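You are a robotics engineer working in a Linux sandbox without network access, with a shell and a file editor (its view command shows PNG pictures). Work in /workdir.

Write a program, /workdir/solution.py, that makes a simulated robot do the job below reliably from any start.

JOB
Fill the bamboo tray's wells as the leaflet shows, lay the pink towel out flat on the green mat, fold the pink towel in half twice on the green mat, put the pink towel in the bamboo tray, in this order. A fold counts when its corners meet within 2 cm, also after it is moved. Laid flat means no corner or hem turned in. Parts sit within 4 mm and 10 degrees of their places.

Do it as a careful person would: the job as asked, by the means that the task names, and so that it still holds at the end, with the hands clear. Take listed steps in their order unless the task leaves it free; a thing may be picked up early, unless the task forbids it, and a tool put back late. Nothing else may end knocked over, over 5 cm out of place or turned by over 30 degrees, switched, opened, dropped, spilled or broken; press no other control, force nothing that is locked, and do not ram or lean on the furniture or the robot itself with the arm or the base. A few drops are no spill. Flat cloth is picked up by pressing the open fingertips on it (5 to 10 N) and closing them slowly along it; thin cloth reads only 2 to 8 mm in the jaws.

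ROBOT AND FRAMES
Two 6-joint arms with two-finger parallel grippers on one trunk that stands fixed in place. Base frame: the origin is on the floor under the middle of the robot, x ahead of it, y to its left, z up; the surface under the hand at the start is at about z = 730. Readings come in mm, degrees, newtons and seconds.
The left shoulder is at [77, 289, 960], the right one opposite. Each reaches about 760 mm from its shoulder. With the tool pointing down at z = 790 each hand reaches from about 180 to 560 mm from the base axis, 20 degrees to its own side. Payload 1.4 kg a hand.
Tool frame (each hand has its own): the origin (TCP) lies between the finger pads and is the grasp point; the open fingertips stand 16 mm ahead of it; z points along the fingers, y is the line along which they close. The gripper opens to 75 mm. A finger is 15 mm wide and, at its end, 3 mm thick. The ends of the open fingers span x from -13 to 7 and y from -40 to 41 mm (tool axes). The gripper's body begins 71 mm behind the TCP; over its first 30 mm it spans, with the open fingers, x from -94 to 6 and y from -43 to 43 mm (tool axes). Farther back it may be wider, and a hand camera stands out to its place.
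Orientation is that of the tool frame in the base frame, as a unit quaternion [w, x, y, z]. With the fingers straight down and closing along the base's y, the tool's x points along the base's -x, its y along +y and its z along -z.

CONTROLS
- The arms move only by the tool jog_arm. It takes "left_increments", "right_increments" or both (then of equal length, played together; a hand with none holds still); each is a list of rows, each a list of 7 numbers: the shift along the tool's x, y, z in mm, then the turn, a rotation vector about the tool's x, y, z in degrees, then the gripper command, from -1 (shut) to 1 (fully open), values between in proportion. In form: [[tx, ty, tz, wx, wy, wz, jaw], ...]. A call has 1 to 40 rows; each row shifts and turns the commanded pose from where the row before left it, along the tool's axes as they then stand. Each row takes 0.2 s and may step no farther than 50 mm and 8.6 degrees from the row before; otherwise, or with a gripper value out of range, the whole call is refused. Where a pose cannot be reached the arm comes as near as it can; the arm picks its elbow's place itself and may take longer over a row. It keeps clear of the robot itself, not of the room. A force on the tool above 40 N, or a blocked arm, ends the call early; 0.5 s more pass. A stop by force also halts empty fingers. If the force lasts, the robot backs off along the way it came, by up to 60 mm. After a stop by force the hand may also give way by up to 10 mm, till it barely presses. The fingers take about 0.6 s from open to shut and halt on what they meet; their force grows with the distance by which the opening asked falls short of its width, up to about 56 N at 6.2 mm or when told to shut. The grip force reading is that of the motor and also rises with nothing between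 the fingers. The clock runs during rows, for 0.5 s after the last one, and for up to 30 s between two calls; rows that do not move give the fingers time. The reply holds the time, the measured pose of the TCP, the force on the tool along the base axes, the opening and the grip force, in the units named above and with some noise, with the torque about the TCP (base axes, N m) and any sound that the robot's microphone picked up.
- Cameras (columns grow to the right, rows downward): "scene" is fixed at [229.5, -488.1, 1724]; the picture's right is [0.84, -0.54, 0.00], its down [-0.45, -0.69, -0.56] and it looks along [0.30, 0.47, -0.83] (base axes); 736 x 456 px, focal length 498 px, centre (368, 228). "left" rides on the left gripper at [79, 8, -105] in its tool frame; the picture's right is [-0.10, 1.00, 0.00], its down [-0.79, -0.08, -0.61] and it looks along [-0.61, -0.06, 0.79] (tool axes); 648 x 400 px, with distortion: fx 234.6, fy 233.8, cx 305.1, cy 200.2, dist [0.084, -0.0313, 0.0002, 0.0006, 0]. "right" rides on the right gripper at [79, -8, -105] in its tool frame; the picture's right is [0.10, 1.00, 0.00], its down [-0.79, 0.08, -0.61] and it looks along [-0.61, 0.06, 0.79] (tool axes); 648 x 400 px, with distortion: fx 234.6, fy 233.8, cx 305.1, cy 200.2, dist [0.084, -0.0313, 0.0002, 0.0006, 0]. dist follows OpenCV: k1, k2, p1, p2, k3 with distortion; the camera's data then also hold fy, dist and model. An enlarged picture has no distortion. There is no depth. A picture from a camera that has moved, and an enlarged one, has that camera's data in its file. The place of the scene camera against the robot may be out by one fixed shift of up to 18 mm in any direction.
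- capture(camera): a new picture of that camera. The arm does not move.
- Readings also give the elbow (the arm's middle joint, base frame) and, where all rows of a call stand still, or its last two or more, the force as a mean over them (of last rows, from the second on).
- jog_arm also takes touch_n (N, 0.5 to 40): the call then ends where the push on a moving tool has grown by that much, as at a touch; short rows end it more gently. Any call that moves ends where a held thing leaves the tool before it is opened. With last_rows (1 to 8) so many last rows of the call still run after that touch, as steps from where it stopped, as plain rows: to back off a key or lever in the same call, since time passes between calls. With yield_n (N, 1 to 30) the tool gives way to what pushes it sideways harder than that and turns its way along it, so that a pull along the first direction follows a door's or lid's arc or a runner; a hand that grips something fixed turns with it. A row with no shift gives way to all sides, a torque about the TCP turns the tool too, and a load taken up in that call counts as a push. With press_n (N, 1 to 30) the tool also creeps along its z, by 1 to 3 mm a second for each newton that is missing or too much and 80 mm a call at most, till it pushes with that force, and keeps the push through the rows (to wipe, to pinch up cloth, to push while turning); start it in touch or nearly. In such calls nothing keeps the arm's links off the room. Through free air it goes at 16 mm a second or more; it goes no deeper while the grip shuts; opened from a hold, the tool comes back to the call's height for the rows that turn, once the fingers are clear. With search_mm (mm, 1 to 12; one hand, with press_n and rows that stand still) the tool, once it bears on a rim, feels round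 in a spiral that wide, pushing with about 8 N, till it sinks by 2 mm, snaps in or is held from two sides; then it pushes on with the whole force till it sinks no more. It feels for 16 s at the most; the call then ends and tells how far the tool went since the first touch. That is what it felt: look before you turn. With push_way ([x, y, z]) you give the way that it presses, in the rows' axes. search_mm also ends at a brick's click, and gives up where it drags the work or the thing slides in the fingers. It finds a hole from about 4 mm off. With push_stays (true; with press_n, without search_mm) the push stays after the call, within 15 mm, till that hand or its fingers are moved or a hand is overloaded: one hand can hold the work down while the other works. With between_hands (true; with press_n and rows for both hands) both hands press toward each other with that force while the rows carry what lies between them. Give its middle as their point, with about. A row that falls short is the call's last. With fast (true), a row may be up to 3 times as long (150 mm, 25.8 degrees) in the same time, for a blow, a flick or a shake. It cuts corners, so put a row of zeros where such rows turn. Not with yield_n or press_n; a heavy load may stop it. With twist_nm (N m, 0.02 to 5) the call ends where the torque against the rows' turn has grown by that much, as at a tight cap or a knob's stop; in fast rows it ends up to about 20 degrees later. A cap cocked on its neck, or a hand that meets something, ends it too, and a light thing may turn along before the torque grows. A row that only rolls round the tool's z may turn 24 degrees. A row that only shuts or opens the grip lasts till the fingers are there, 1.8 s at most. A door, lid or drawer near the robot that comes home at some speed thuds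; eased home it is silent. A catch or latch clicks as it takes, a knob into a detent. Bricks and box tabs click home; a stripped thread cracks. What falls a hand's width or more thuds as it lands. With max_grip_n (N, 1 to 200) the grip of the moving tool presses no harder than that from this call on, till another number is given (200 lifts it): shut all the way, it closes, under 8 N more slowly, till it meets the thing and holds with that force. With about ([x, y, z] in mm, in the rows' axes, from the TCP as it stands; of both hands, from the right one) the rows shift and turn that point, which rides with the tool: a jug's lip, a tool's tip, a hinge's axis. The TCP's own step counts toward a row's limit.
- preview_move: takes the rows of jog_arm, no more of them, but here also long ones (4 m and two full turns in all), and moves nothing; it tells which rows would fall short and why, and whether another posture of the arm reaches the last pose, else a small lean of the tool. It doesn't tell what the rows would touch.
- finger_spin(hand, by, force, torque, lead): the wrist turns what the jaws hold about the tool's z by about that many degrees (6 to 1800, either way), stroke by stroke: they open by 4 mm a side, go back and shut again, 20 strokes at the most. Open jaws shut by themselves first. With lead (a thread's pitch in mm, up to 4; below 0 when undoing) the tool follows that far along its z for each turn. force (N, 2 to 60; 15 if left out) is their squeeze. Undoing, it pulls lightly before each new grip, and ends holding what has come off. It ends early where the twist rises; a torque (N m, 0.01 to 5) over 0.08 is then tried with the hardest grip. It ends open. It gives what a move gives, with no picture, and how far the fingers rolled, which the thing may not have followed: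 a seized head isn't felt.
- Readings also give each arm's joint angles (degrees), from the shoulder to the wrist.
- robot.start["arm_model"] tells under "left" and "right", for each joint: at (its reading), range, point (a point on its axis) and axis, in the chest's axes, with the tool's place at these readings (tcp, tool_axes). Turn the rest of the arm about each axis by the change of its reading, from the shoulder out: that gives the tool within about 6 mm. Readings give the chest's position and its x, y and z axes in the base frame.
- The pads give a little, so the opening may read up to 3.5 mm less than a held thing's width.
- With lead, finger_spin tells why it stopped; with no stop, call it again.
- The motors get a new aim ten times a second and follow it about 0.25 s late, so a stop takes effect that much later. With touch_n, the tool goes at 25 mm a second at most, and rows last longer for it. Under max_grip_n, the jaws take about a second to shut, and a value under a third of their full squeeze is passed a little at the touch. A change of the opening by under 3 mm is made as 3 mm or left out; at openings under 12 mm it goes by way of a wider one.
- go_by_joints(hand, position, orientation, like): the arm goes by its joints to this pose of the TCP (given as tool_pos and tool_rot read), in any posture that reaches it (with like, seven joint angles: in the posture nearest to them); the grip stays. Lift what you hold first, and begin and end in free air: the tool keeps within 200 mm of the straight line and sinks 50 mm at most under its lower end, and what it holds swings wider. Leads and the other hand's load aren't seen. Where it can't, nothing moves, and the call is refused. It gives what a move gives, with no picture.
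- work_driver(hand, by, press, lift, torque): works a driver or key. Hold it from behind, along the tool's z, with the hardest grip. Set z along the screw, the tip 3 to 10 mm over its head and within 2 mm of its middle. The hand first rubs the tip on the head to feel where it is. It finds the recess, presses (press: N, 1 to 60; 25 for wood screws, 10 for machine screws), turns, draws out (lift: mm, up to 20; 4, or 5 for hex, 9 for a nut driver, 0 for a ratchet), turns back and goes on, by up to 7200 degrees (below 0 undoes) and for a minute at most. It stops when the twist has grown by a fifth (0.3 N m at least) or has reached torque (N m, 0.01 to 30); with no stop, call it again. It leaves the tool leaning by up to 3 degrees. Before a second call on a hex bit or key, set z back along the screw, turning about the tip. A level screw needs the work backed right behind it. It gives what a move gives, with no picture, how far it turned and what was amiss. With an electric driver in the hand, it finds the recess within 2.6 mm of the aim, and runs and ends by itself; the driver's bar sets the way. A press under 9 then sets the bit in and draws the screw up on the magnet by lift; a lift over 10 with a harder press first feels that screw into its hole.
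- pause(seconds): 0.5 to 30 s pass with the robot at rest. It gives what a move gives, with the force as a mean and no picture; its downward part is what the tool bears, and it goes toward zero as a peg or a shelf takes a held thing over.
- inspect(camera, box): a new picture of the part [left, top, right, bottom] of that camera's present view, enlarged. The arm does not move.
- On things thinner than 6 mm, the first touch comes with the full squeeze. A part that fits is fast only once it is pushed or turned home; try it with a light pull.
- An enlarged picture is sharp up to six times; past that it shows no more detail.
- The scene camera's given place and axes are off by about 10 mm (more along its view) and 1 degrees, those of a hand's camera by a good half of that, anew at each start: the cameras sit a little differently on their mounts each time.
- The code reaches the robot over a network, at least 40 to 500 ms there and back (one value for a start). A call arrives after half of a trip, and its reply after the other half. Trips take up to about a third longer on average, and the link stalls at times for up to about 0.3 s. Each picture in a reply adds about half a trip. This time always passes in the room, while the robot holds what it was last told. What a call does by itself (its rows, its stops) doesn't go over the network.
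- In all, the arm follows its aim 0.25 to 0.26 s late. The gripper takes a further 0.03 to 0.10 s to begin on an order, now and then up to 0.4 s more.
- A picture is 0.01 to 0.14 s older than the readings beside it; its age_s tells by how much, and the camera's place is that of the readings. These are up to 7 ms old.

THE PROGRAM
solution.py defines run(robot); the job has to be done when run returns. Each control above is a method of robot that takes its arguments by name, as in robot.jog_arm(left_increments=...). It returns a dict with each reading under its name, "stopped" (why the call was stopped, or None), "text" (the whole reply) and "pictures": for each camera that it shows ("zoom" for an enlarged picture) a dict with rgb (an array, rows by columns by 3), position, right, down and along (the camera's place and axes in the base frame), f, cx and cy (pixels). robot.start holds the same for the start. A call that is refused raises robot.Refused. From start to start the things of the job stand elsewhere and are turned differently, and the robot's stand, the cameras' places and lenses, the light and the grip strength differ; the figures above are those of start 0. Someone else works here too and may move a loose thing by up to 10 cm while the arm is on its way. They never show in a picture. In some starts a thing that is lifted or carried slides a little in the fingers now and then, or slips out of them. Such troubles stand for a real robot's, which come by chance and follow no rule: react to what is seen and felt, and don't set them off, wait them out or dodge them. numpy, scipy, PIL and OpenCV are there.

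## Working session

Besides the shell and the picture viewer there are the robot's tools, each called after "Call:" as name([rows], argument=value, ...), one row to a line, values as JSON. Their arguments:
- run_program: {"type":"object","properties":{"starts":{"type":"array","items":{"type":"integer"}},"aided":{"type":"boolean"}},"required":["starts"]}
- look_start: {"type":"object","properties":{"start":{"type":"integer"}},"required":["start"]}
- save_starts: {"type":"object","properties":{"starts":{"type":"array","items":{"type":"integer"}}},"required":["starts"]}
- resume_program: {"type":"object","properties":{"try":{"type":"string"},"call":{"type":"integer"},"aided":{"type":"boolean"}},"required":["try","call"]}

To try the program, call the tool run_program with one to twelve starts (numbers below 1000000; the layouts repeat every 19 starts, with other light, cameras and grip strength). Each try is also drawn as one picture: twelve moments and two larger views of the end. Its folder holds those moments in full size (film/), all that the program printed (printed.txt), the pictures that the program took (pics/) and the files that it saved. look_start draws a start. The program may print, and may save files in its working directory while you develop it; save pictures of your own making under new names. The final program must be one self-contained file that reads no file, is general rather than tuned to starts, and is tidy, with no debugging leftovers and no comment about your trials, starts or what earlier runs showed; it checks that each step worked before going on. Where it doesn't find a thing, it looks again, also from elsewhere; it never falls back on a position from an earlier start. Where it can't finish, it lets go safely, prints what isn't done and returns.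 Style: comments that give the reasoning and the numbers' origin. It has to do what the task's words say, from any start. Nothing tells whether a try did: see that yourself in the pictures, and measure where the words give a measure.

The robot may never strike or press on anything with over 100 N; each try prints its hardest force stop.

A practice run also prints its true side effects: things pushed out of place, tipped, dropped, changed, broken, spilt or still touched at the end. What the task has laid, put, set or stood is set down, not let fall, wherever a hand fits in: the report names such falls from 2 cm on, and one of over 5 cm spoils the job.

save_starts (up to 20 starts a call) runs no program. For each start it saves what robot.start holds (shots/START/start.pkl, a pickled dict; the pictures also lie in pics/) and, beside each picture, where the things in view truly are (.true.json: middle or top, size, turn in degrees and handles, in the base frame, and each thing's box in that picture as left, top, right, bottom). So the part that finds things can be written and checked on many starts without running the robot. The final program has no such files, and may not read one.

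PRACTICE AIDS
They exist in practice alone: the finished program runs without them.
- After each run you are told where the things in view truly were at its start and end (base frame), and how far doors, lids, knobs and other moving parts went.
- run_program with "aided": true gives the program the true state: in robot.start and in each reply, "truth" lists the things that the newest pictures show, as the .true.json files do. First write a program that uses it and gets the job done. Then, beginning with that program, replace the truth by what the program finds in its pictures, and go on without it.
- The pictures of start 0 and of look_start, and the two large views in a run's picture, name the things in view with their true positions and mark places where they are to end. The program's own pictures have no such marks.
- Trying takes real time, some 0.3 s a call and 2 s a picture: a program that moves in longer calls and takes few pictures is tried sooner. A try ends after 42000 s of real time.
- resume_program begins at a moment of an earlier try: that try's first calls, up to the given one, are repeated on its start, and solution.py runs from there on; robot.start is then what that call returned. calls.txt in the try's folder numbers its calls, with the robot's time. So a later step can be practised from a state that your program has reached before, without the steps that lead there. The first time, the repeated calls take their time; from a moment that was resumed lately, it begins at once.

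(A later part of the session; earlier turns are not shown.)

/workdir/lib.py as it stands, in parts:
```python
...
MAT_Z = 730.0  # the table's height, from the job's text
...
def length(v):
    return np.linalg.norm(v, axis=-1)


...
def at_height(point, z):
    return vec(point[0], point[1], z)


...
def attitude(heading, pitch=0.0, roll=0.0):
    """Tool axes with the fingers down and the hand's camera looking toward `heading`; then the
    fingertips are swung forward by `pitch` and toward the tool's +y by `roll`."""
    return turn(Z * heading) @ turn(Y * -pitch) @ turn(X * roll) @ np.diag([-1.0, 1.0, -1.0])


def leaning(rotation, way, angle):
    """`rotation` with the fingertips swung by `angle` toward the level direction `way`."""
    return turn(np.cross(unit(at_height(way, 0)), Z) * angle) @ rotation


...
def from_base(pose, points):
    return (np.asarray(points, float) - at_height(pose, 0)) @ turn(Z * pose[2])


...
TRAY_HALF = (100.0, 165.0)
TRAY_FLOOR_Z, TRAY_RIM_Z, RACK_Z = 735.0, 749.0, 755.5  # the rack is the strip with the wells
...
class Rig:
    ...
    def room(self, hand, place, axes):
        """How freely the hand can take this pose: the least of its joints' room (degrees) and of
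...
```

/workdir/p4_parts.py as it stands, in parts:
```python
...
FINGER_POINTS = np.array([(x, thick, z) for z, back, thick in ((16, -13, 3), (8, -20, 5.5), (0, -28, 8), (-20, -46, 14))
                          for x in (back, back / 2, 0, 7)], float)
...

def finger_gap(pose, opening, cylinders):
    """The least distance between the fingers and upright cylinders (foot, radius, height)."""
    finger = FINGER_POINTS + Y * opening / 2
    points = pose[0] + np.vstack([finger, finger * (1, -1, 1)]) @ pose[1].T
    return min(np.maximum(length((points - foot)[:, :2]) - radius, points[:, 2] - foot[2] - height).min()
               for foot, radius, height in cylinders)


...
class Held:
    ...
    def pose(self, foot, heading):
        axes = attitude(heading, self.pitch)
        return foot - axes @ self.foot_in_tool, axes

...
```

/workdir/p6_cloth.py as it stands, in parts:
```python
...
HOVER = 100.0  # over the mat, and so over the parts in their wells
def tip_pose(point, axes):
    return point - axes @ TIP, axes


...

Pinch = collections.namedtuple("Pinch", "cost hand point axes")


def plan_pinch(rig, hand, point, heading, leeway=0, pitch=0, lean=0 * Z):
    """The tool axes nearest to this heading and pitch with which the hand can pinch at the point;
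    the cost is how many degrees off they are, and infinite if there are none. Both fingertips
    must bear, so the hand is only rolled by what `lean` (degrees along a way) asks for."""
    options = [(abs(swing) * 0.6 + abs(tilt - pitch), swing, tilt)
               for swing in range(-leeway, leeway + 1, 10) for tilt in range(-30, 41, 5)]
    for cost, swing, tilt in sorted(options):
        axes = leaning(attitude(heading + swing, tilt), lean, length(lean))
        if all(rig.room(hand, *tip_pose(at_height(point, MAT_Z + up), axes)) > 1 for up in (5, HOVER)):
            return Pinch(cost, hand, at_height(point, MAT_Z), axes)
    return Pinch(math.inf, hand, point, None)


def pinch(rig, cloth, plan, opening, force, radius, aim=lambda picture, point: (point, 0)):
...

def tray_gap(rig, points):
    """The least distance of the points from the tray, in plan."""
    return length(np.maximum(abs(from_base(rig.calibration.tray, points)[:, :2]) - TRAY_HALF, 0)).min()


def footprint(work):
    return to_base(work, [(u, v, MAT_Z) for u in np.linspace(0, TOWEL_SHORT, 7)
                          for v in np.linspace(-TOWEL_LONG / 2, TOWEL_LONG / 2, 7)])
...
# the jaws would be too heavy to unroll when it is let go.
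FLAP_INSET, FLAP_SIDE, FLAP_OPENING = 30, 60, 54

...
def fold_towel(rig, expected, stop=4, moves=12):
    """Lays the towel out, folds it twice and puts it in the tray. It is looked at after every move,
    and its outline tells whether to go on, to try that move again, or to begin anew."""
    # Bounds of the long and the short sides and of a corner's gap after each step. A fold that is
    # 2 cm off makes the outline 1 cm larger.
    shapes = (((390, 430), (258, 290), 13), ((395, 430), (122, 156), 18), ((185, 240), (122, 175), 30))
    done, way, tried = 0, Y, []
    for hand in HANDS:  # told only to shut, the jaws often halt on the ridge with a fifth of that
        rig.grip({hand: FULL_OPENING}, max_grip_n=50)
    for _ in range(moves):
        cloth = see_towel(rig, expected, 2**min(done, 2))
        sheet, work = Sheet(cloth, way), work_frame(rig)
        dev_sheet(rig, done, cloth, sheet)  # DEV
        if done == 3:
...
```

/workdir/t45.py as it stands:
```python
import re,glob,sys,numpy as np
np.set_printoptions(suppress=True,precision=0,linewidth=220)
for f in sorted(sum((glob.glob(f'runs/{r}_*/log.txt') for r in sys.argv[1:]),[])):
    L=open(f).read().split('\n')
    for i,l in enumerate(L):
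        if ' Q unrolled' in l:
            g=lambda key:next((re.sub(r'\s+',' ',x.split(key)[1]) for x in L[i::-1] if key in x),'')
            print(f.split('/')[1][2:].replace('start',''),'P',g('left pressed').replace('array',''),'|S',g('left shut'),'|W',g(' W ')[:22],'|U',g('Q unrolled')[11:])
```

```bash
cd /workdir && sed -n 1,330p p2_see.py
```

```text
# ---------------------------------------------------------------------------------------------
# Pictures and colours
# ---------------------------------------------------------------------------------------------

# Hulls in tool axes that hold a shut finger and the gripper's body as its own camera sees them.
FINGER_HULL = np.array([(8, -2, 18), (8, 6, 18), (-13, 6, 18), (8, -3, -71), (-94, -3, -71),
                        (8, 35, -60), (-40, 43, -60)], float)
BODY_HULL = np.array([(x, y, z) for x in (-94, 12) for y in (-62, 62) for z in (-62, -100)], float)


class Picture:
    """A picture, with the best known place and axes (right, down, along) of its camera."""

    def __init__(self, data, hand=None):
        self.rgb = cv2.GaussianBlur(np.asarray(data["rgb"], np.float32), (0, 0), 0.6)
        self.focal = vec(data["f"], data.get("fy", data["f"]))
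        self.centre = vec(data["cx"], data["cy"])
        self.dist = data.get("dist")
        u, _, vt = np.linalg.svd(np.stack([data["right"], data["down"], data["along"]], 1))
        self.place, self.axes = vec(*data["position"]), u @ vt
        self.hand = hand
        self.size = vec(self.rgb.shape[1], self.rgb.shape[0])

    def project(self, points):
        """Pixels of the points; what is behind or far beside the camera lands off the picture."""
        local = (points - self.place) @ self.axes
        xy = local[..., :2] / np.maximum(local[..., 2:], 1e-3)
        if self.dist is not None:
            k1, k2 = self.dist[:2]
            r2 = np.minimum((xy**2).sum(-1, keepdims=True), 2.9)  # the polynomial folds beyond
            xy = xy * (1 + k1 * r2 + k2 * r2**2)
        return np.clip(xy * self.focal + self.centre, -1e4, 1e4)

    def rays(self, pixels):
        xy = seen = (np.asarray(pixels, float) - self.centre) / self.focal
        if self.dist is not None:
            k1, k2 = self.dist[:2]
            for _ in range(8):
                r2 = np.minimum((xy**2).sum(-1, keepdims=True), 2.9)
                xy = seen / (1 + k1 * r2 + k2 * r2**2)
        return unit(xy @ self.axes[:, :2].T + self.axes[:, 2])

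    def on_level(self, pixels, z):
        """Where the pixels' rays meet the height z."""
        rays = self.rays(pixels)
        return self.place + rays * (z - self.place[2]) / np.minimum(rays[..., 2:], -1e-3)

    def holds(self, pixels, margin=2):
        return ((pixels > margin) & (pixels < self.size - 1 - margin)).all(-1)

    def sample(self, pixels):
        """Colours at an array of pixels (two leading axes); black off the picture."""
        pixels = pixels.astype(np.float32)
        return cv2.remap(self.rgb, pixels[..., 0], pixels[..., 1], cv2.INTER_LINEAR)

    def colours(self, points):
        return self.sample(self.project(points))

    def hand_mask(self, opening):
        """The pixels that the hand's own fingers and body may cover at this opening."""
        mask = np.zeros(self.rgb.shape[:2], np.uint8)
        finger = FINGER_HULL + Y * opening / 2
        for hull in (finger, finger * (1, -1, 1), BODY_HULL):
            pixels = self.project(self.tool[0] + hull @ self.tool[1].T)
            cv2.fillConvexPoly(mask, cv2.convexHull(np.int32(pixels.round())), 1)
        return mask > 0


def chroma(rgb):
    """ln(R/G), ln(B/G) and brightness. The ratios hardly change with the light: about
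    (-0.3, -0.07) on the mat, (0.25, -0.5) on bamboo, (0.4, 0.13) on the towel and (0, -0.06) on
    the table, each give or take 0.08. The 6 added tames the grain in dark places."""
    rgb = rgb + 6
    return np.log(rgb[..., 0] / rgb[..., 1]), np.log(rgb[..., 2] / rgb[..., 1]), rgb.max(-1)


def is_mat(rgb):
    red, blue, light = chroma(rgb)
    return ramp(red, -0.07, -0.16) * ramp(blue, 0.25, 0.12) * ramp(light, 22, 40)


def is_wood(rgb):
    red, blue, light = chroma(rgb)
    return ramp(red, 0.03, 0.12) * ramp(blue, -0.2, -0.32) * ramp(light, 18, 32)


def is_pale(rgb):
    red, blue, light = chroma(rgb)
    return ramp(abs(red), 0.16, 0.1) * ramp(abs(blue + 0.07), 0.25, 0.17) * ramp(light, 60, 95)


def is_pink(rgb):
    red, blue, light = chroma(rgb)
    return (ramp(red, 0.08, 0.18) * ramp(blue, -0.14, -0.05) * ramp(red - blue, -0.08, 0.02)
            * ramp(light, 22, 36))


def gain(brighter, darker):
    return brighter.sum(-1) / (darker.sum(-1) + 1)


def mat_border(inside, outside):
    return is_mat(inside) * is_pale(outside) * ramp(gain(outside, inside), 1.05, 1.25)


def is_woody(rgb):
    """A laxer is_wood for places known to be on the tray, whose varnish may glare."""
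    red, blue, light = chroma(rgb)
    return ramp(red - blue, 0.16, 0.26) * ramp(blue, -0.08, -0.15) * ramp(light, 18, 32)


def tray_border(inside, outside):
    return is_woody(inside) * np.maximum(is_mat(outside), is_pale(outside) * (1 - is_woody(outside)))


def well_border(inside, outside):
    return (is_woody(outside) * ramp(gain(outside, inside), 1.12, 1.4)
            * ramp(chroma(inside)[1], -0.05, -0.2))


def find_borders(picture, pixels, normals, reach, border):
    """Searches along each outward normal, `reach` pixels either way, for the sharpest step whose
    two sides suit `border`. Gives which were found and how far out, to a part of a pixel."""
    steps = np.arange(-math.ceil(reach.max()) - 4, math.ceil(reach.max()) + 4.1, 0.5)
    line = picture.sample(pixels[:, None] + normals[:, None] * steps[None, :, None])
    inside, outside = (line[:, 2:-14] + line[:, 4:-12]) / 2, (line[:, 14:-2] + line[:, 12:-4]) / 2
    steps = steps[8:-8]
    suits = border(inside, outside) * (abs(steps) <= reach[:, None])
    slope = ((line[:, 9:-7] - line[:, 7:-9]) * unit(outside - inside)).sum(-1)
    score = suits * np.maximum(slope, 0) * (1 - 0.3 * abs(steps) / reach[:, None])
    best, rows = np.clip(score.argmax(1), 1, len(steps) - 2), np.arange(len(pixels))
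    before, peak, after = (slope[rows, best + k] for k in (-1, 0, 1))
    shift = np.clip(0.5 * (before - after) / np.minimum(before - 2 * peak + after, -1e-6), -1, 1)
    return (suits[rows, best] > 0.4) & (score[rows, best] > 0), steps[best] + 0.5 * shift


def outline_normals(picture, outline):
    """Pixels and outward unit normals of outline rows (point, tangent, inward direction)."""
    pixels = picture.project(outline[:, 0])
    tangent = picture.project(outline[:, 0] + outline[:, 1]) - pixels
    inward = picture.project(outline[:, 0] + outline[:, 2]) - pixels
    normals = unit(tangent[:, ::-1] * (-1, 1))
    return pixels, normals * np.where((normals * inward).sum(1) > 0, -1, 1)[:, None]


class Plan:
    """A grid on the table. Rows run along x and columns along y."""

    def __init__(self, low, high, cell):
        self.low, self.cell = vec(*low[:2]), cell
        xs, ys = (np.arange(low[k], high[k], cell) for k in (0, 1))
        self.xy = np.stack(np.meshgrid(xs, ys, indexing="ij"), -1)

    def points(self, z):
        return np.concatenate([self.xy, np.full(self.xy.shape[:2] + (1,), z)], -1)

    def view(self, picture, z):
        return picture.colours(self.points(z))

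    def share(self, pictures, z, tests):
        """For each colour test, its share of the votes that all the tests get in a cell. The
        robot's own black parts pass no test, so what they hide counts for nothing."""
        views = [self.view(picture, z) for picture in pictures]
        votes = [sum(test(view) for view in views) for test in tests]
        return [(v / np.maximum(sum(votes), 1)).astype(np.float32) for v in votes]

    def best_placement(self, layers, radius, yaws):
        """The (x, y, yaw) at which a pattern fits best, and its score in square millimetres.
        `layers` pairs a map with a function of (u, v) that weighs it around that place."""
        offsets = np.arange(-(radius // self.cell), radius // self.cell + 1) * self.cell
        dx, dy = np.meshgrid(offsets, offsets, indexing="ij")
        best = (None, -np.inf)
        for yaw in yaws:
            c, s, _ = toward(yaw)
            u, v = c * dx + s * dy, c * dy - s * dx
            score = sum(cv2.filter2D(layer, -1, weight(u, v).astype(np.float32),
                                     borderType=cv2.BORDER_CONSTANT) for layer, weight in layers)
            cell = np.unravel_index(score.argmax(), score.shape)
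            if score[cell] * self.cell**2 > best[1]:
                best = (vec(*self.xy[cell], yaw), score[cell] * self.cell**2)
        return best


def in_box(u, v, half_u, half_v):
    return 1.0 * ((abs(u) <= half_u) & (abs(v) <= half_v))


# ---------------------------------------------------------------------------------------------
# The mat and the tray, as measured in enlarged pictures. The tray's frame has u along the row of
# wells, from the first to the square one, and v from its middle toward the wells.
# ---------------------------------------------------------------------------------------------

MAT_HALF = (300.0, 440.0)
TRAY_HALF = (100.0, 165.0)
TRAY_FLOOR_Z, TRAY_RIM_Z, RACK_Z = 735.0, 749.0, 755.5  # the rack is the strip with the wells
WELL_FLOOR_Z = 738.0
RACK_FROM_V, WELL_V = 107.0, 136.0
WELL_U = (-77.5, -37.5, 2.5, 42.5, 80.7)
WELL_RADIUS, SQUARE_WELL_HALF = 16.8, 13.5
LEAFLET_HALF = 210.0


def straight(start, end, inward, spacing):
    start, end = vec(*start), vec(*end)
    count = max(2, int(length(end - start) / spacing))
    points = start + (end - start) * (np.arange(count)[:, None] + 0.5) / count
    return np.stack(np.broadcast_arrays(points, unit(end - start), vec(*inward)), 1)


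def circle(centre, radius, count):
    out = np.array([toward(a) for a in np.arange(count) * 360 / count])
    return np.stack([centre + radius * out, np.cross(Z, out), -out], 1)


def mat_outline():
    u, v = MAT_HALF
    return np.vstack([straight((s * u, -v, MAT_Z), (s * u, v, MAT_Z), -s * X, 10) for s in (-1, 1)]
                     + [straight((-u, s * v, MAT_Z), (u, s * v, MAT_Z), -s * Y, 10)
                        for s in (-1, 1)])


def tray_outline(eye):
    """From outside a wall its foot bounds the tray in the picture, from inside its top does."""
    u, v = TRAY_HALF
    parts = []
    for s in (-1, 1):
        rim, rack = (MAT_Z, MAT_Z) if s * eye[0] > u else (TRAY_RIM_Z, RACK_Z)
        parts += [straight((s * u, -v + 2, rim), (s * u, RACK_FROM_V - 12, rim), -s * X, 8),
                  straight((s * u, RACK_FROM_V + 2, rack), (s * u, v - 2, rack), -s * X, 5)]
        z = MAT_Z if s * eye[1] > v else RACK_Z if s > 0 else TRAY_RIM_Z
        parts.append(straight((2 - u, s * v, z), (u - 2, s * v, z), -s * Y, 6))
    return np.vstack(parts)


def wells_outline(numbers):
    rims = [circle(vec(u, WELL_V, RACK_Z), WELL_RADIUS, 20) for u in WELL_U[:4]]
    middles = vec(WELL_U[4], WELL_V, RACK_Z) + SQUARE_WELL_HALF * np.array([X, -X, Y, -Y])
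    rims.append(np.vstack([straight(middle - 11 * along, middle + 11 * along, inward, 4) for
                           middle, along, inward in zip(middles, (Y, Y, X, X), (-X, X, -Y, Y))]))
    return np.array(rims)[sorted(numbers)].reshape(-1, 3, 3)


def placed(outline, pose):
    moved = outline @ turn(Z * pose[2]).T
    moved[:, 0, :2] += pose[:2]
    return moved


TABLE = Plan((60, -800), (1000, 800), 5)  # all that the arms could reach, and the mat beyond it


def largest_part(mask):
    labels, count = ndimage.label(mask)
    return labels == 1 + np.bincount(labels[mask] - 1).argmax() if count else mask


def find_mat(pictures, yaws):
    """The rectangle that holds all the green and has bare table just outside. Dark floor is
    grainy and may pass for green here and there, so specks are opened away."""
    mat, pale, _, _ = TABLE.share(pictures, MAT_Z, (is_mat, is_pale, is_wood, is_pink))
    green = ndimage.binary_opening(mat > 0.6, np.ones((3, 3))).astype(np.float32)
    half_u, half_v = MAT_HALF

    def within(u, v):
        return in_box(u, v, half_u, half_v)

    def around(u, v):
        return in_box(u, v, half_u + 20, half_v + 20) - within(u, v)

    def edge(u, v):
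        return within(u, v) - in_box(u, v, half_u - 20, half_v - 20)

    return TABLE.best_placement([(green, within), (pale, around), (mat, edge)], 550, yaws)[0]


def find_tray(pictures):
    """The tray's rectangle: bamboo within, mat or table around. Which end has the wells is
    left open."""
    mat, pale, wood, _ = TABLE.share(pictures, 742, (is_mat, is_pale, is_wood, is_pink))
    half_u, half_v = TRAY_HALF

    def within(u, v):
        return in_box(u, v, half_u, half_v)

    def around(u, v):
        return in_box(u, v, half_u + 30, half_v + 30) - within(u, v)

    pose, score = TABLE.best_placement(
        [(wood - mat - 0.5 * pale, within), (mat + 0.5 * pale - wood, around)],
        240, range(0, 180, 3))
    return pose if score > 0.45 * 4 * half_u * half_v else None


def find_leaflet(pictures):
    """The foot of the standing leaflet: mat before it, and beyond it (+u) paper instead."""
    mat, pale, wood, _ = TABLE.share(pictures, MAT_Z, (is_mat, is_pale, is_wood, is_pink))
    green = cv2.morphologyEx(mat, cv2.MORPH_CLOSE, np.ones((3, 3)))
    before_far_edge = ndimage.binary_fill_holes(cv2.dilate(green, np.ones((1, 110))) > 0.5)
    paper = (pale + 0.3 * wood - mat) * before_far_edge
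    pose, score = TABLE.best_placement(
        [(green, lambda u, v: in_box(u + 17.5, v, 15, LEAFLET_HALF)),
         (paper.astype(np.float32), lambda u, v: in_box(u - 17.5, v, 15, LEAFLET_HALF))],
        230, range(-40, 41, 2))
    return pose if score > 0.5 * 120 * LEAFLET_HALF else None


def find_fingertips(pictures):
    """Pixels of the two open fingertips in pictures of one and the same part of a hand camera's
    view. The fingers stay put while the room moves, so only they are dark in all of them."""
    light = cv2.GaussianBlur(np.max([p.rgb.max(-1) for p in pictures], 0), (0, 0), 1.0)
    finger = np.percentile(light[-40:], 15)
    labels, _ = ndimage.label(light < finger + 0.55 * (np.percentile(light[:120], 5) - finger))
    tips = []
    middle = light.shape[1] // 2
    for columns in (slice(0, middle), slice(middle, None)):
        bottom = labels[-3, columns]
        if not bottom.any():
            return None
        rows, cols = np.nonzero(labels[:, columns] == np.bincount(bottom[bottom > 0]).argmax())
        tips.append((columns.start + cols[rows < rows.min() + 4].mean(), rows.min() - 0.5))
    return np.array(tips) if min(tip[1] for tip in tips) > 5 else None


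# ---------------------------------------------------------------------------------------------
# Calibration. The readings are degrees off and the cameras sit up to 2 cm off their places, so
# one Kalman filter follows these errors together with the mat and the tray. Every picture adds
# the edges it shows.
# ---------------------------------------------------------------------------------------------
```

```bash
cd /workdir && python t45.py 093 094 095 | cut -c1-260; ./last 12 'LEAN' 60 | paste - - | cut -c1-80
```

```text
3_2 P  [-1.5 0.3 7.1] w 51.8 c2[-43. -35. 3.] c1[-51. -31. 6.] |S  [-3.1 -0.7 7.2] w 7.6 c2[-44. -19. 3.] c1[-50. -13. 5.] |W 6.2 [-1.1 -0.7 24.4] |U (0, -7, 7) (21, -8, 7) (3, -10, 22) max 22
3_4 P  [-0.2 -1.4 5.7] w 52.0 c2[-50. -35. 3.] c1[-55. -29. 19.] |S  [-1.9 -2.1 6.1] w 5.0 c2[-49. -19. 3.] c1[-43. -32. 14.] |W 4.2 [-1.1 -1. 23.5] |U (2, -7, 7) (12, -13, 8) (-7, -18, 20) max 19
3_5 P  [ 0.9 -0.8 6.6] w 52.0 c2[-47. -34. 3.] c1[-54. -29. 7.] |S  [-1. -2.1 7.2] w 7.5 c2[-47. -16. 4.] c1[-51. -21. 10.] |W 5.4 [-1.9 -2.2 25.8] |U (1, -8, 7) (16, -11, 12) (-5, -13, 20) max 21
3_6 P  [-2.2 2.6 5.8] w 51.6 c2[-44. -41. 3.] c1[-49. -37. 7.] |S  [-1.5 1.6 6. ] w 8.4 c2[-38. -33. 3.] c1[-43. -30. 7.] |W 7.2 [-0. -0.2 23.8] |U (-1, -8, 8) (-73, -7, 29) (-62, -6, 35) max 74
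3_9 P  [-2.5 0.4 5.6] w 52.1 c2[-48. -35. 3.] c1[-53. -32. 7.] |S  [-5. -0.1 6.6] w 9.3 c2[-44. -16. 4.] c1[-47. -27. 9.] |W 8.1 [ 1.2 -0.4 24.1] |U (1, -9, 8) (15, -8, 16) (-2, -8, 20) max 17
4_0 P  [-2.8 1.7 4.9] w 51.7 c2[-46. -39. 6.] c1[-51. -34. 8.] |S  [-4.4 -0.9 4.6] w 9.4 c2[-41. -25. 3.] c1[-48. -21. 5.] |W 6.8 [ 0.4 -0.7 24.1] |U (4, -17, 5) (-6, -14, 16) (-20, -10, 19) max 25
4_10 P  [ 1.5 -2. 7. ] w 52.4 c2[-47. -29. 4.] c1[-51. -25. 8.] |S  [-1.9 1.3 6.8] w 7.0 c2[-35. -24. 12.] c1[-42. -21. 14.] |W 6.1 [ 1.8 -0.4 23.1] |U (4, -10, 9) (-10, -6, 19) (-20, -2, 22) max 25
4_11 P  [-1.4 -1.2 6.4] w 51.8 c2[-49. -35. 3.] c1[-55. -26. 5.] |S  [-2.6 -1.5 6.1] w 8.8 c2[-42. -26. 3.] c1[-48. -25. 8.] |W 7.7 [-0.8 -1.2 23.8] |U (4, -8, 8) (-7, -6, 22) (-16, -3, 23) max 21
4_14 P  [-2.7 2.6 6. ] w 52.0 c2[-42. -35. 3.] c1[-54. -19. 5.] |S  [-6.4 4.9 5.7] w 8.2 c2[-32. -25. 11.] c1[-44. -24. 15.] |W 6.5 [ 1.1 0.2 24.5] |U (9, -3, 7) (2, 9, 19) (-6, 18, 22) max 26
4_7 P  [-3.1 0.5 4.7] w 51.9 c2[-41. -35. 3.] c1[-50. -28. 4.] |S  [-5. -0.5 4. ] w 8.2 c2[-37. -22. 3.] c1[-45. -19. 9.] |W 6.2 [ 0.3 -0.1 23.6] |U (3, -12, 7) (-12, 7, 21) (4, 2, 22) max 24
4_8 P  [ 0.8 -0.3 4.8] w 52.0 c2[-39. -34. 6.] c1[-53. -25. 3.] |S  [-1.5 2.2 4.9] w 8.5 c2[-24. -25. 14.] c1[-40. -26. 13.] |W 6.5 [ 1.2 -0.6 23.9] |U (9, -12, 6) (-12, -11, 21) (-17, 5, 21) max 31
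5_19 P  [-1.3 0. 4.9] w 53.8 c2[-50. -30. 3.] c1[-55. -28. 8.] |S  [-2.3 -0. 4.6] w 8.9 c2[-44. -23. 3.] c1[-46. -30. 7.] |W 8.6 [ 0.3 -0.3 0.5] |U (-1, -10, 8) (3, -3, 18) (-11, 1, 23) max 15
5_20 P  [-0.1 -0.9 7. ] w 53.5 c2[-47. -28. 4.] c1[-56. -24. 4.] |S  [-1.5 -1.2 7.8] w 8.5 c2[-37. -30. 3.] c1[-45. -31. 7.] |W 6.8 [-1.8 -1.1 0.3] |U (0, -7, 8) (0, -2, 20) (-10, 6, 22) max 16
5_21 P  [-2.2 1.4 6.1] w 54.0 c2[-46. -29. 3.] c1[-51. -25. 6.] |S  [-5.5 0.3 6.6] w 6.4 c2[-43. -14. 7.] c1[-41. -24. 5.] |W 4.0 [-1.5 0.2 -0.8] |U (0, -9, 8) (-186, -27, 16) (-33, 0, 45) max 188
5_23 P  [-1.1 0.4 6.4] w 54.1 c1[-51. -19. 23.] c2[-50. -29. 3.] |S  [-4. 4. 6.5] w 9.9 c2[-38. -31. 11.] c1[-40. -27. 27.] |W 6.4 [-0.8 0.1 -0. ] |U (4, -10, 7) (-1, -7, 14) (-7, -4, 23) max 13
5_26 P  [-0.1 -0.6 3.6] w 53.5 c2[-39. -29. 3.] c1[-56. -20. 3.] |S  [-3. 5.9 3.5] w 6.6 c2[-29. -26. 6.] c1[-45. -25. 11.] |W 5.9 [ 0.4 -0.7 0.2] |U (6, -8, 8) (-9, 14, 22) (-1, 1, 25) max 27
5_27 P  [ 0.5 -0.9 5.8] w 53.8 c2[-51. -31. 3.] c1[-58. -24. 4.] |S  [-1.9 -1.3 5.8] w 8.7 c2[-46. -25. 3.] c1[-51. -25. 8.] |W 8.1 [-0.2 -1.4 1.1] |U (2, -7, 8) (-11, 6, 22) (1, 2, 23) max 18
5_31 P  [-1.7 -1. 6.9] w 53.6 c2[-47. -29. 3.] c1[-53. -25. 5.] |S  [-3.4 0.9 7.5] w 9.7 c2[-43. -20. 3.] c1[-45. -22. 9.] |W 7.9 [-1. -0.8 1.5] |U (-2, -8, 8) (-13, 3, 22) (3, 2, 23) max 16
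5_32 P  [-0.9 0.6 6.1] w 54.1 c2[-40. -29. 3.] c1[-52. -19. 3.] |S  [-4.1 6.4 5.6] w 7.0 c2[-28. -30. 3.] c1[-33. -28. 13.] |W 6.2 [ 0.5 -0.1 -0.5] |U (4, -6, 10) (-3, -5, 22) (-10, 6, 24) max 18
5_33 P  [-0.2 0. 6.5] w 53.5 c2[-50. -30. 3.] c1[-57. -25. 5.] |S  [-2.5 -0.1 6.9] w 8.6 c2[-47. -19. 3.] c1[-51. -23. 9.] |W 7.2 [-0.6 -0.2 0.6] |U (-1, -10, 8) (2, -4, 21) (-13, 0, 22) max 15
5_36 P  [-0.9 -1.5 4.6] w 53.6 c2[-45. -28. 3.] c1[-57. -25. 11.] |S  [-4.3 2.7 4. ] w 8.6 c2[-35. -25. 8.] c1[-46. -28. 17.] |W 6.8 [-1.4 -1.2 0.4] |U (0, -14, 8) (-6, -11, 15) (-14, 1, 23) max 21
== 095_start19	#297 480s LEAN 26 20
== 095_start20	#298 518s LEAN 31 1
== 095_start21	#248 485s LEAN 29 24
== 095_start22	== 095_start23
#249 433s LEAN 31 21	== 095_start26
#250 392s LEAN 29 20	== 095_start27
#248 390s LEAN 25 7	== 095_start30
#307 514s LEAN 31 22	== 095_start31
#241 418s LEAN 29 24	== 095_start32
#356 728s LEAN 31 23	== 095_start33
#273 420s LEAN 26 24	== 095_start36
#277 445s LEAN 29 18	
```

```bash
cd /workdir && ./lg 095_start26 'HEM|PINCH|HANG|LEAN|F1|SHEET' 200 | sed -n '/SHEET 0/,$p' | tail -32 | head -22; ./lg 095_start19 'HEM|PINCH|HANG|LEAN|F1|SHEET' 200 | grep -B8 -A3 'HANG left'
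```

```text
#177 248s SHEET 0 area 30 L [189. 212.] W [170. 154.] gaps [48. 21. 20.  3.] wav 36.4 mid [498. 301.] dir 23
#183 259s PINCH left pressed [ 0.8 -0.2  1.8] w 39.9  c2[-23.  -5.   3.] c1[40. 55.  3.]
#185 262s PINCH left shut [ 4.  -5.1  2.7] w 5.2  c2[-21.  -2.   4.] c1[36. 60.  3.]
#194 280s SHEET 0 area 63 L [206. 376.] W [226. 231.] gaps [ 9.  2.  9. 10.] wav 25.6 mid [424. 136.] dir 46
#203 294s PINCH left pressed [-3.   0.6  4.3] w 43.8  c3[ 8. 31.  3.]
#205 297s PINCH left shut [ 2.6 -0.1  4.2] w 3.8  c3[ 7. 16.  3.]
#213 310s PINCH right pressed [0.5 0.1 6.3] w 44.4  c2[-35. -41.   3.]
#215 313s PINCH right shut [8.5 6.9 5.2] w 2.8  c2[-13. -30.   3.]
#225 345s SHEET 0 area 115 L [408. 413.] W [271. 281.] gaps [10.  5.  1.  6.] wav 9.3 mid [440. 148.] dir 88
#228 354s HEM [np.float64(135.99999999966863), np.float64(-141.99999999965408)]
#233 361s PINCH left pressed [1.4 1.6 1.4] w 49.7  c0[ -15. -138.    3.] c3[ -5. 140.   4.]
#235 364s PINCH left shut [2.2 3.4 2.2] w 3.8  c0[ -20. -115.    3.] c3[-10. 120.   4.]
#237 368s HEM [np.float64(131.12499999968054), np.float64(-130.99999999968085)]
#242 376s PINCH right pressed [ 0.6 -1.1  3.1] w 50.4  c1[  9. 125.   3.] c2[ -15. -127.    3.]
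#244 379s PINCH right shut [-0.1 -2.   3.6] w 4.2  c2[ -16. -113.    3.] c1[-11. 119.   3.]
#249 387s HANG left c0[  -8.   10. -123.] 123 c3[  12.    4. -123.] 123
#249 387s HANG right c1[   6.   -6. -122.] 122 c2[  14.  -16. -121.] 123
#250 392s LEAN 29 20
#257 410s SHEET 1 area 60 L [413. 409.] W [142. 139.] gaps [4. 2. 1. 2.] wav 8.2 mid [383. 156.] dir 89
#257 410s F1 -8 17
#257 410s F1 6 -7
#265 424s PINCH left pressed [-0.1 -0.6  3.6] w 53.5  c2[-39. -29.   3.] c1[-56. -20.   3.]
#261 400s PINCH right shut [1.  7.4 5.3] w 4.6  c1[-3.  2.  2.]
#271 431s SHEET 0 area 114 L [401. 420.] W [272. 279.] gaps [7. 2. 6. 3.] wav 3.2 mid [425. 147.] dir 90
#274 440s HEM [np.float64(140.85714285679992), np.float64(-135.66666666633637)]
#280 450s PINCH left pressed [-1.5  0.9  3.4] w 49.7  c0[  -5. -135.    3.] c3[-14. 137.   4.]
#282 452s PINCH left shut [-0.2  1.7  3.1] w 3.8  c3[-16. 116.   4.] c0[ -14. -118.    3.]
#284 457s HEM [np.float64(141.99999999965425), np.float64(-132.99999999967622)]
#289 465s PINCH right pressed [-0.6  0.3  4.5] w 49.9  c1[ -7. 135.   3.] c2[ -13. -135.    5.]
#291 468s PINCH right shut [ 0.2 -1.6  3.9] w 3.6  c2[ -13. -116.    6.] c1[-12. 118.   3.]
#296 476s HANG left c0[ -16.   11. -119.] 121 c3[   9.    8. -120.] 121
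#296 476s HANG right c1[  -4.  -10. -121.] 121 c2[   7.  -12. -124.] 125
#297 480s LEAN 26 20
#304 499s SHEET 1 area 58 L [414. 404.] W [150. 151.] gaps [3. 8. 1. 9.] wav 5.2 mid [396. 144.] dir 88
```

```bash
cd /workdir && for s in 21 26 32 23; do echo == $s; ./lg 095_start$s . 150 | grep -A9 ' AIM ' | tail -1 >/dev/null; ./lg 095_start$s . 400 | sed -n '/ AIM /,/Q unrolled/p' | grep ' jog' | grep -o ' w[0-9.]* g[0-9.]*' | tr '\n' ' '; echo; done; sed -n 330,490p p2_see.py
```

```text
== 21
 w54.0 g0.0  w54.0 g0.0  w54.0 g0.2  w54.0 g0.1  w54.0 g0.1  w17.6 g4.2  w12.0 g8.1  w6.4 g14.6  w4.0 g55.4  w4.0 g54.5  w4.0 g55.0  w43.6 g0.1  w44.0 g0.2  w44.0 g0.1 
== 26
 w53.5 g0.0  w53.5 g0.0  w53.5 g0.1  w53.5 g0.1  w6.6 g49.2  w6.3 g48.1  w5.9 g54.1  w5.9 g53.8  w5.9 g54.3  w43.8 g0.0  w43.8 g0.0  w43.8 g0.1 
== 32
 w54.1 g0.0  w54.1 g0.0  w53.9 g0.0  w54.1 g0.1  w7.0 g48.3  w7.0 g47.3  w6.2 g43.6  w6.2 g42.9  w6.2 g43.2  w43.8 g0.1  w44.2 g0.1  w44.2 g0.1 
== 23
 w54.1 g0.0  w54.1 g0.2  w54.1 g0.0  w54.1 g0.5  w54.1 g0.1  w9.9 g42.7  w9.5 g39.1  w6.4 g53.1  w6.4 g53.8  w6.4 g53.8  w44.0 g0.1  w44.2 g0.1  w44.2 g0.1 
# ---------------------------------------------------------------------------------------------

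class Calibration:
    # Per hand: joint offsets, the camera's shift and turn on its mount, and the joints' play at
    # the latest picture. The spreads are those that fitting many views of the mat gives.
    SPREAD = vec(1, 1, 1, 1.2, 2, 3, 7, 7, 12, 0.6, 0.6, 0.6, 0.1, 0.12, 0.15, 0.25, 0.25, 0.25)
    FIRST = {"left": 0, "right": 18}
    MAT, TRAY = slice(36, 39), slice(39, 42)
    # The corner of an open fingertip that shows uppermost in the hand's camera, in tool axes.
    TIPS = np.array([(7.0, -39.0, 15.0), (7.0, 39.0, 15.0)])

    def __init__(self, start):
        self.state = np.zeros(42)
        self.state[self.TRAY] = (-5000, 0, 0)  # out of all pictures until it is found
        self.cov = np.diag(np.r_[self.SPREAD, self.SPREAD, np.ones(6)] ** 2)
        self.empty_wells = set(range(len(WELL_U)))  # a filled well's rim is hidden
        self.mount = {}
        for hand in HANDS:
            camera = Picture(start["pictures"][hand])
            axes = from_quaternion(start[hand + "_tool_rot"])
            self.mount[hand] = ((camera.place - start[hand + "_tool_pos"]) @ axes,
                                axes.T @ camera.axes)

    @property
    def mat(self):
        return self.state[self.MAT]

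    @property
    def tray(self):
        return self.state[self.TRAY]

    def offsets(self, hand, state=None):
        mine = (self.state if state is None else state)[self.FIRST[hand]:]
        return mine[:6] + mine[12:18]

    def camera_in_tool(self, hand, state=None):
        mine = (self.state if state is None else state)[self.FIRST[hand]:]
        place, axes = self.mount[hand]
        return place + axes @ mine[6:9], axes @ turn(mine[9:12])

    def take(self, data, hand):
        """A Picture from a hand's camera, with the joint angles that its stated place implies."""
        picture = Picture(data, hand)
        place, axes = self.mount[hand]
        tool = picture.axes @ axes.T
        picture.joints = inverse(hand, picture.place - tool @ place, tool)
        self.pose(picture)
        return picture

    def pose(self, picture, state=None):
        """Gives the picture the camera and tool pose that the state implies."""
        picture.tool = forward(picture.hand, picture.joints + self.offsets(picture.hand, state))
        place, axes = self.camera_in_tool(picture.hand, state)
        picture.place = picture.tool[0] + picture.tool[1] @ place
        picture.axes = picture.tool[1] @ axes

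    def forget(self, part, spread, value=None):
        """Starts a part of the state afresh, with no ties to the rest."""
        self.cov[part, :] = self.cov[:, part] = 0
        self.cov[part, part] = np.diag(vec(*spread) ** 2)
        if value is not None:
            self.state[part] = value

    def loosen_tray(self, distance=0.7):
        """The tray is light, so since the last picture it may have been nudged by this much."""
        self.cov[self.TRAY, self.TRAY] += np.diag((distance * vec(1, 1, 0.3)) ** 2)

    def _slopes(self, picture, state, measure):
        """A measure of the picture and its derivatives by the state."""
        first = self.FIRST[picture.hand]
        self.pose(picture, state)
        value = measure(state)
        slopes = np.zeros((len(value), len(state)))
        for k in [*range(first, first + 12), *range(36, 42)]:
            nudged = state.copy()
            nudged[k] += 0.01
            self.pose(picture, nudged)
            slopes[:, k] = (measure(nudged) - value) / 0.01
        slopes[:, first + 12:first + 18] = slopes[:, first:first + 6]
        self.pose(picture, state)
        return value, slopes

    def fit_fingertips(self, picture, tips):
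        """Places the camera on its mount so that the fingertips show where they were seen."""
        def misfit(_):
            return (picture.project(picture.tool[0] + self.TIPS @ picture.tool[1].T) - tips).ravel()

        state, prior = self.state.copy(), np.linalg.inv(self.cov)
        noise = 0.4 * picture.focal[0] / 140  # 0.4 mm at the fingertips' distance
        for _ in range(4):
            value, slopes = self._slopes(picture, state, misfit)
            cov = np.linalg.inv(prior + slopes.T @ slopes / noise**2)
            state -= cov @ (slopes.T @ value / noise**2 + prior @ (state - self.state))
        change = state - self.state
        if change @ prior @ change > 40:
            return False
        self.state, self.cov = state, cov
        return True

    def _edges(self, picture, state, widest):
        """The outline points found in the picture within `widest` pixels of where the state puts
        them: which outline each is on, how far off it is, how far it was sought, and its slopes."""
        self.pose(picture, state)
        outlines = [mat_outline(), tray_outline(from_base(state[self.TRAY], picture.place)),
                    wells_outline(self.empty_wells)]
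        kinds = np.repeat(range(3), [len(o) for o in outlines])

        def rows(s):
            return np.vstack([placed(o, s[part]) for o, part
                              in zip(outlines, (self.MAT, self.TRAY, self.TRAY))])

        now = rows(state)
        pixels, normals = outline_normals(picture, now)
        _, slopes = self._slopes(picture, state,
                                 lambda s: (picture.project(rows(s)[:, 0]) * normals).sum(1))
        spread = np.sqrt(((slopes @ self.cov) * slopes).sum(1))
        # Never more than 60 mm away, or the leaflet's foot would pass for the mat's far edge.
        limit = abs(((picture.project(now[:, 0] + 60 * now[:, 2]) - pixels) * normals).sum(1))
        reach = np.clip(np.minimum(3.5 * spread, limit), 3, widest)
        # The wells look alike, so they wait until the search cannot stray to the next one.
        usable = picture.holds(pixels, 4) & ((kinds < 2) | (widest <= 6))
        found, shift = np.zeros(len(kinds), bool), np.zeros(len(kinds))
        for kind, border in enumerate((mat_border, tray_border, well_border)):
            some = usable & (kinds == kind)
            if some.any():
                found[some], shift[some] = find_borders(picture, pixels[some], normals[some],
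                                                        reach[some], border)
        return kinds[found], shift[found], reach[found], slopes[found]

    def observe(self, *pictures):
        """Fits the outlines of the mat, the tray and the wells to whole pictures, and keeps what
        that teaches if it is plausible. Gives how many points of each outline fitted. One picture
        is fitted finely; several at once are for a start from afar, and share one play."""
        for first in {self.FIRST[picture.hand] for picture in pictures}:
            self.forget(slice(first + 12, first + 18), self.SPREAD[12:], 0)
        state, prior = self.state.copy(), np.linalg.inv(self.cov)
        single = len(pictures) == 1
        # Neighbouring points err together, hence 1.5 pixels a point though each is good to 0.2.
        noise, fit = (1.5, 1.0) if single else (5.0, 2.0)
        for widest in (45, 25, 12, 6, 3, 3) if single else (45, 45, 30, 20, 12, 6, 4):
            kinds, shift, reach, slopes = map(np.concatenate, zip(
                *[self._edges(picture, state, widest) for picture in pictures]))
            step, scale = np.zeros(len(state)), np.maximum(reach / 6, 0.6 * fit)
            for softer in (4, 2, 1, 1):  # points far off (shadows, things in front) count little
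                weight = 1 / (1 + ((shift - slopes @ step) / (softer * scale)) ** 2) / noise**2
                cov = np.linalg.inv(prior + slopes.T @ (slopes * weight[:, None]))
                step = cov @ (slopes.T @ (weight * shift) - prior @ (state - self.state))
            state += step
        fitted = np.bincount(kinds[abs(shift - slopes @ step) < fit], minlength=3)
        change = state - self.state
        note("observe", len(pictures), fitted, len(kinds), round(change @ prior @ change, 1))  # DEV
        if change @ prior @ change < (60 if single else 120) and fitted.sum() >= 0.65 * len(kinds):
            self.state, self.cov = state, (cov + cov.T) / 2
        else:
            fitted[:] = 0
        for picture in pictures:
            self.pose(picture)
        return fitted
```

```bash
cd /workdir && cp p6_cloth.py p6_095.txt && python - <<'E'
import re
s=open('p6_cloth.py').read()
s=s.replace('''    options = [(abs(swing) * 0.6 + abs(tilt - pitch), swing, tilt)
               for swing in range(-leeway, leeway + 1, 10) for tilt in range(-30, 41, 5)]
    for cost, swing, tilt in sorted(options):
        axes = leaning(attitude(heading + swing, tilt), lean, length(lean))
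        if all(rig.room(hand, *tip_pose(at_height(point, MAT_Z + up), axes)) > 1 for up in (5, HOVER)):
''','''    options = [(abs(swing) * 0.6 + abs(tilt - pitch), swing, tilt)
               for swing in range(-leeway, leeway + 1, 10) for tilt in range(-30, 41, 5)]
    for cost, swing, tilt in sorted(options):
        axes = leaning(attitude(heading + swing, tilt), lean, length(lean))
        poses = [tip_pose(at_height(point, MAT_Z + up), axes) for up in (3, HOVER)]
        fingers = finger_points(poses[0], 54)
        if (all(rig.room(hand, *pose) > 1 for pose in poses)
                and (tray_gap(rig, fingers[fingers[:, 2] < RACK_Z + 4]) > 4 or not tray_gap(rig, [point]))):
''')
s=s.replace('''def tray_gap(rig, points):
    """The least distance of the points from the tray, in plan."""
    return length(np.maximum(abs(from_base(rig.calibration.tray, points)[:, :2]) - TRAY_HALF, 0)).min()


''','')
s=s.replace('''Pinch = collections.namedtuple("Pinch", "cost hand point axes")
''','''def tray_gap(rig, points):
    """The least distance of the points from the tray, in plan."""
    return length(np.maximum(abs(from_base(rig.calibration.tray, points)[:, :2]) - TRAY_HALF, 0)).min()


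Pinch = collections.namedtuple("Pinch", "cost hand point axes")
''')
s=s.replace("FLAP_INSET, FLAP_SIDE, FLAP_OPENING = 30, 60, 54","FLAP_INSET, FLAP_SIDE, FLAP_OPENING = 33, 60, 56")
s=s.replace("((395, 430), (122, 156), 18)","((385, 430), (122, 158), 18)")
open('p6_cloth.py','w').write(s)
s=open('p4_parts.py').read()
s=s.replace('''def finger_gap(pose, opening, cylinders):
    """The least distance between the fingers and upright cylinders (foot, radius, height)."""
    finger = FINGER_POINTS + Y * opening / 2
    points = pose[0] + np.vstack([finger, finger * (1, -1, 1)]) @ pose[1].T
''','''def finger_points(pose, opening):
    finger = FINGER_POINTS + Y * opening / 2
    return pose[0] + np.vstack([finger, finger * (1, -1, 1)]) @ pose[1].T


def finger_gap(pose, opening, cylinders):
    """The least distance between the fingers and upright cylinders (foot, radius, height)."""
    points = finger_points(pose, opening)
''')
open('p4_parts.py','w').write(s)
E
cat exp.py; cat exp_hem.py | head -50; grep -n 'SHEET\|TOW \|SPAN laid' runs/095_start30/log.txt | cut -c1-170; cat kv.py cv.py
```

```text
def run(robot):
    rig=make_rig(robot); pictures=survey(rig); heap=Cloth(pictures,rig.calibration.mat,MAT_Z+LAYER)
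    fold_towel(rig,heap.outline[::15],stop=3,moves=7)
def run(robot):
    V=variant(run='082_start7',call=283,top=215,inset=27,opening=64,force=8,lean=12,lay=12,side=0,zend=22)
    rig=make_rig(robot,(V.run,V.call)); cloth=last_cloth(V.run,V.call,rig); packet=Sheet(cloth,Y)
    rig.look('left'); layers(); al=packet.along; lq('before',al)
    hand='left'; plan=plan_pinch(rig,hand,packet.corners[1].mean(0)-V.inset*al-V.side*packet.across,bearing(packet.across),lean=-V.lean*al)
    first=bearing(al)
    pinch(rig,cloth,plan,V.opening,V.force,200); lq('shut',al); raise_cloth(rig,[hand],35)
    def stage(tail,angle,ahead,z,lean=V.lean): return (at_height(tail+ahead*toward(angle),MAT_Z+z),leaning(attitude(angle-90),-toward(angle),lean))
    start=packet.corners[0].mean(0); end=start+vec(30,-30,0); heading=first
    bring(rig,{hand:[stage(start,first,140,90),stage(start,first,90,155),stage(start,first,50,V.top)]},110,rest=2)
    keep('hang',rig.snap(hand)); note('HANG',rig.width[hand],[((c-tip_of(rig,hand))@turn(Z*heading)).round() for c in ccal(rig)[layers()]])
    P=((0,V.top,V.lean),(10,170,V.lean),(40,135,V.lean),(85,100,V.lay),(135,55,V.lay),(160,V.zend,V.lay))
    bring(rig,{hand:[stage(end,heading,a,z,l) for a,z,l in P]},100,rest=1)
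    lq('set down',al); let_go(rig,[hand],54); keep('end',rig.snap(hand)); lq('free',al); note('TIP',tip_of(rig,hand),ccal(rig)[layers()[0]],end)
262:#201 298s SHEET 0 area 34 L [238. 243.] W [44. 21.] gaps [5. 9. 6. 5.] wav 31.0 mid [512. 259.] dir 35
264:#201 298s TOW right [387.5 199.8 730. ] [303.1 -64.  730. ] 100.5
285:#220 339s SHEET 0 area 68 L [257. 364.] W [193. 241.] gaps [ 2.  4. 13. 12.] wav 22.6 mid [376. 109.] dir 46
315:#242 383s SPAN laid 319.0 (3.3, 56.8, -4.7) (3.0, 50.3, 3.6)
324:#249 398s SHEET 0 area 113 L [396. 401.] W [267. 277.] gaps [13.  7.  0.  5.] wav 14.5 mid [422. 141.] dir 91
358:#275 453s SPAN laid 328.5 (3.6, 57.5, 0.3) (3.3, 57.1, 0.9)
367:#282 467s SHEET 0 area 114 L [413. 397.] W [282. 279.] gaps [1. 9. 2. 7.] wav 5.5 mid [416. 155.] dir 91
406:#314 533s SHEET 1 area 57 L [405. 393.] W [133. 141.] gaps [6. 1. 1. 1.] wav 13.5 mid [365. 148.] dir 90
438:#336 582s SPAN laid 339.9 (5.0, 43.8, 0.1) (6.6, 51.0, -2.4)
447:#343 600s SHEET 0 area 58 L [416. 415.] W [140. 137.] gaps [ 3.  0.  1. 17.] wav 14.6 mid [496. 150.] dir 92
477:#366 646s SPAN laid 329.3 (5.6, 50.0, 1.2) (4.6, 47.5, -2.7)
486:#373 664s SHEET 0 area 58 L [399. 417.] W [141. 135.] gaps [ 8.  1. 13.  3.] wav 15.9 mid [319. 151.] dir 93
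517:#396 709s SPAN laid 329.8 (3.6, 53.4, 0.4) (2.6, 56.8, -3.5)
528:#405 732s SHEET 0 area 57 L [414. 396.] W [141. 142.] gaps [ 3. 10.  5.  5.] wav 15.0 mid [486. 157.] dir 88
557:#427 780s SPAN laid 336.7 (5.0, 52.5, 1.8) (2.6, 57.2, 0.5)
568:#436 797s SHEET 0 area 59 L [420. 409.] W [140. 138.] gaps [7. 8. 2. 5.] wav 6.5 mid [485. 154.] dir 90
599:#460 846s SPAN laid 337.5 (5.3, 51.1, 0.3) (3.6, 46.5, 1.3)
610:#469 873s SHEET 0 area 58 L [422. 407.] W [140. 138.] gaps [7. 8. 3. 1.] wav 3.9 mid [485. 151.] dir 91
612:#469 873s TOW left [535.9 339.5 730. ] [290.4 465.9 730. ] 37.2
634:#489 927s SHEET 0 area 54 L [398. 395.] W [138. 114.] gaps [ 1. 12.  6.  2.] wav 21.4 mid [370. 313.] dir 127
666:#512 975s SPAN laid 334.0 (6.9, 46.1, 0.5) (4.3, 51.0, -1.5)
675:#519 989s SHEET 0 area 48 L [390. 411.] W [161. 137.] gaps [21.  8.  4.  7.] wav 13.7 mid [317. 160.] dir 90
706:#542 1035s SPAN laid 324.4 (4.0, 45.7, 0.7) (4.6, 56.5, 0.6)
"""kept.pkl viewer: kv.py run [sel] [cols] [width]; sel = tag names or indices (comma list, a:b ranges)"""
import sys,pickle,glob,numpy as np,cv2
import lib
from montage import mont
def folder(s):
    g=sorted(glob.glob('/workdir/runs/*'+s)) if not s[0].isdigit() or '_' not in s else sorted(glob.glob('/workdir/runs/'+s))
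    return g[-1]
def kept(s):
    out=[]
    for d in pickle.load(open(folder(s)+'/kept.pkl','rb')):
        p=lib.Picture.__new__(lib.Picture); p.__dict__.update(d); p.rgb=cv2.imdecode(d['rgb'],1).astype(np.float32); out.append(p)
    return out
def u8(a): return np.ascontiguousarray(np.clip(a,0,255).astype(np.uint8))
def save(name,rgb): cv2.imwrite('/workdir/v/'+name+'.png',u8(rgb)[:,:,::-1])
def tr(p,name,key='centre'):
    for t in p.truth or []:
        if t['name']==name and key in t: return np.array(t[key])
def label(im,text):
    im=u8(im); cv2.putText(im,text,(4,16),0,0.55,(0,0,0),3); cv2.putText(im,text,(4,16),0,0.55,(255,255,0),1); return im
def select(K,sel):
    idx=[]
    for s in sel.split(','):
        if ':' in s: idx+=list(range(len(K)))[slice(*[int(x) if x else None for x in s.split(':')])]
        elif s.lstrip('-').isdigit(): idx.append(int(s)%len(K))
        else: idx+=[i for i,p in enumerate(K) if p.tag.startswith(s)]
    return sorted(set(idx))
if __name__=='__main__':
    K=kept(sys.argv[1])
    if len(sys.argv)<3: print(' '.join(f'{i}:{p.tag}#{p.n}' for i,p in enumerate(K))); sys.exit()
    idx=select(K,sys.argv[2]); cols=int(sys.argv[3]) if len(sys.argv)>3 else 3; w=int(sys.argv[4]) if len(sys.argv)>4 else 500
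    save('a',mont([label(cv2.resize(K[i].rgb,None,fx=w/K[i].rgb.shape[1],fy=w/K[i].rgb.shape[1],interpolation=cv2.INTER_AREA),f'{i} {K[i].tag} #{K[i].n}') for i in idx],cols))
"""cloth views: cv.py runs [cols] [scale] [max]"""
from kv import *
from lib import *
ims=[]
for r in sys.argv[1].split(','):
    K=kept(r); n=0
    for i,p in enumerate(K):
        if p.tag!='cloth': continue
        n+=1
        if len(sys.argv)>4 and str(n) not in sys.argv[4].split(','): continue
        mid=(p.outline.max(0)+p.outline.min(0))/2; pl=Plan(mid[:2]-(210,270),mid[:2]+(210,270),1); im=pl.view(p,735)
        if K[i-2].tag=='look':
            o=pl.view(K[i-2],735); m=im.max(-1)<6; im[m]=o[m]
        im=u8(im); px=lambda q:np.int32((q[...,:2]-pl.low)[...,::-1])
        cv2.polylines(im,[px(p.outline)],True,(255,255,0))
        for t in p.tips: cv2.line(im,px(t[0]),px(t[0]+20*t[1]),(0,0,255),2)
        C=tr(p,'pink towel','own_corners')
        im=u8(im[::-1,::-1]); f=lambda q:(np.array([540,420])-px(q)).tolist()
        if C is not None:
            C=C+at_height(p.state[36:39],0)-at_height(tr(p,'green mat','top'),0)
            for k,q in enumerate(C): cv2.circle(im,f(q),3,(255,0,0),-1); cv2.putText(im,str(k),f(q),0,.7,(255,255,255),2)
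        sc=float(sys.argv[3]) if len(sys.argv)>3 else .7
        ims.append(label(cv2.resize(im,None,fx=sc,fy=sc,interpolation=cv2.INTER_AREA),f'{r.split("start")[-1]} #{p.n} {p.area/1000:.0f}'))
save('b',mont(ims,int(sys.argv[2]) if len(sys.argv)>2 else 4))
```

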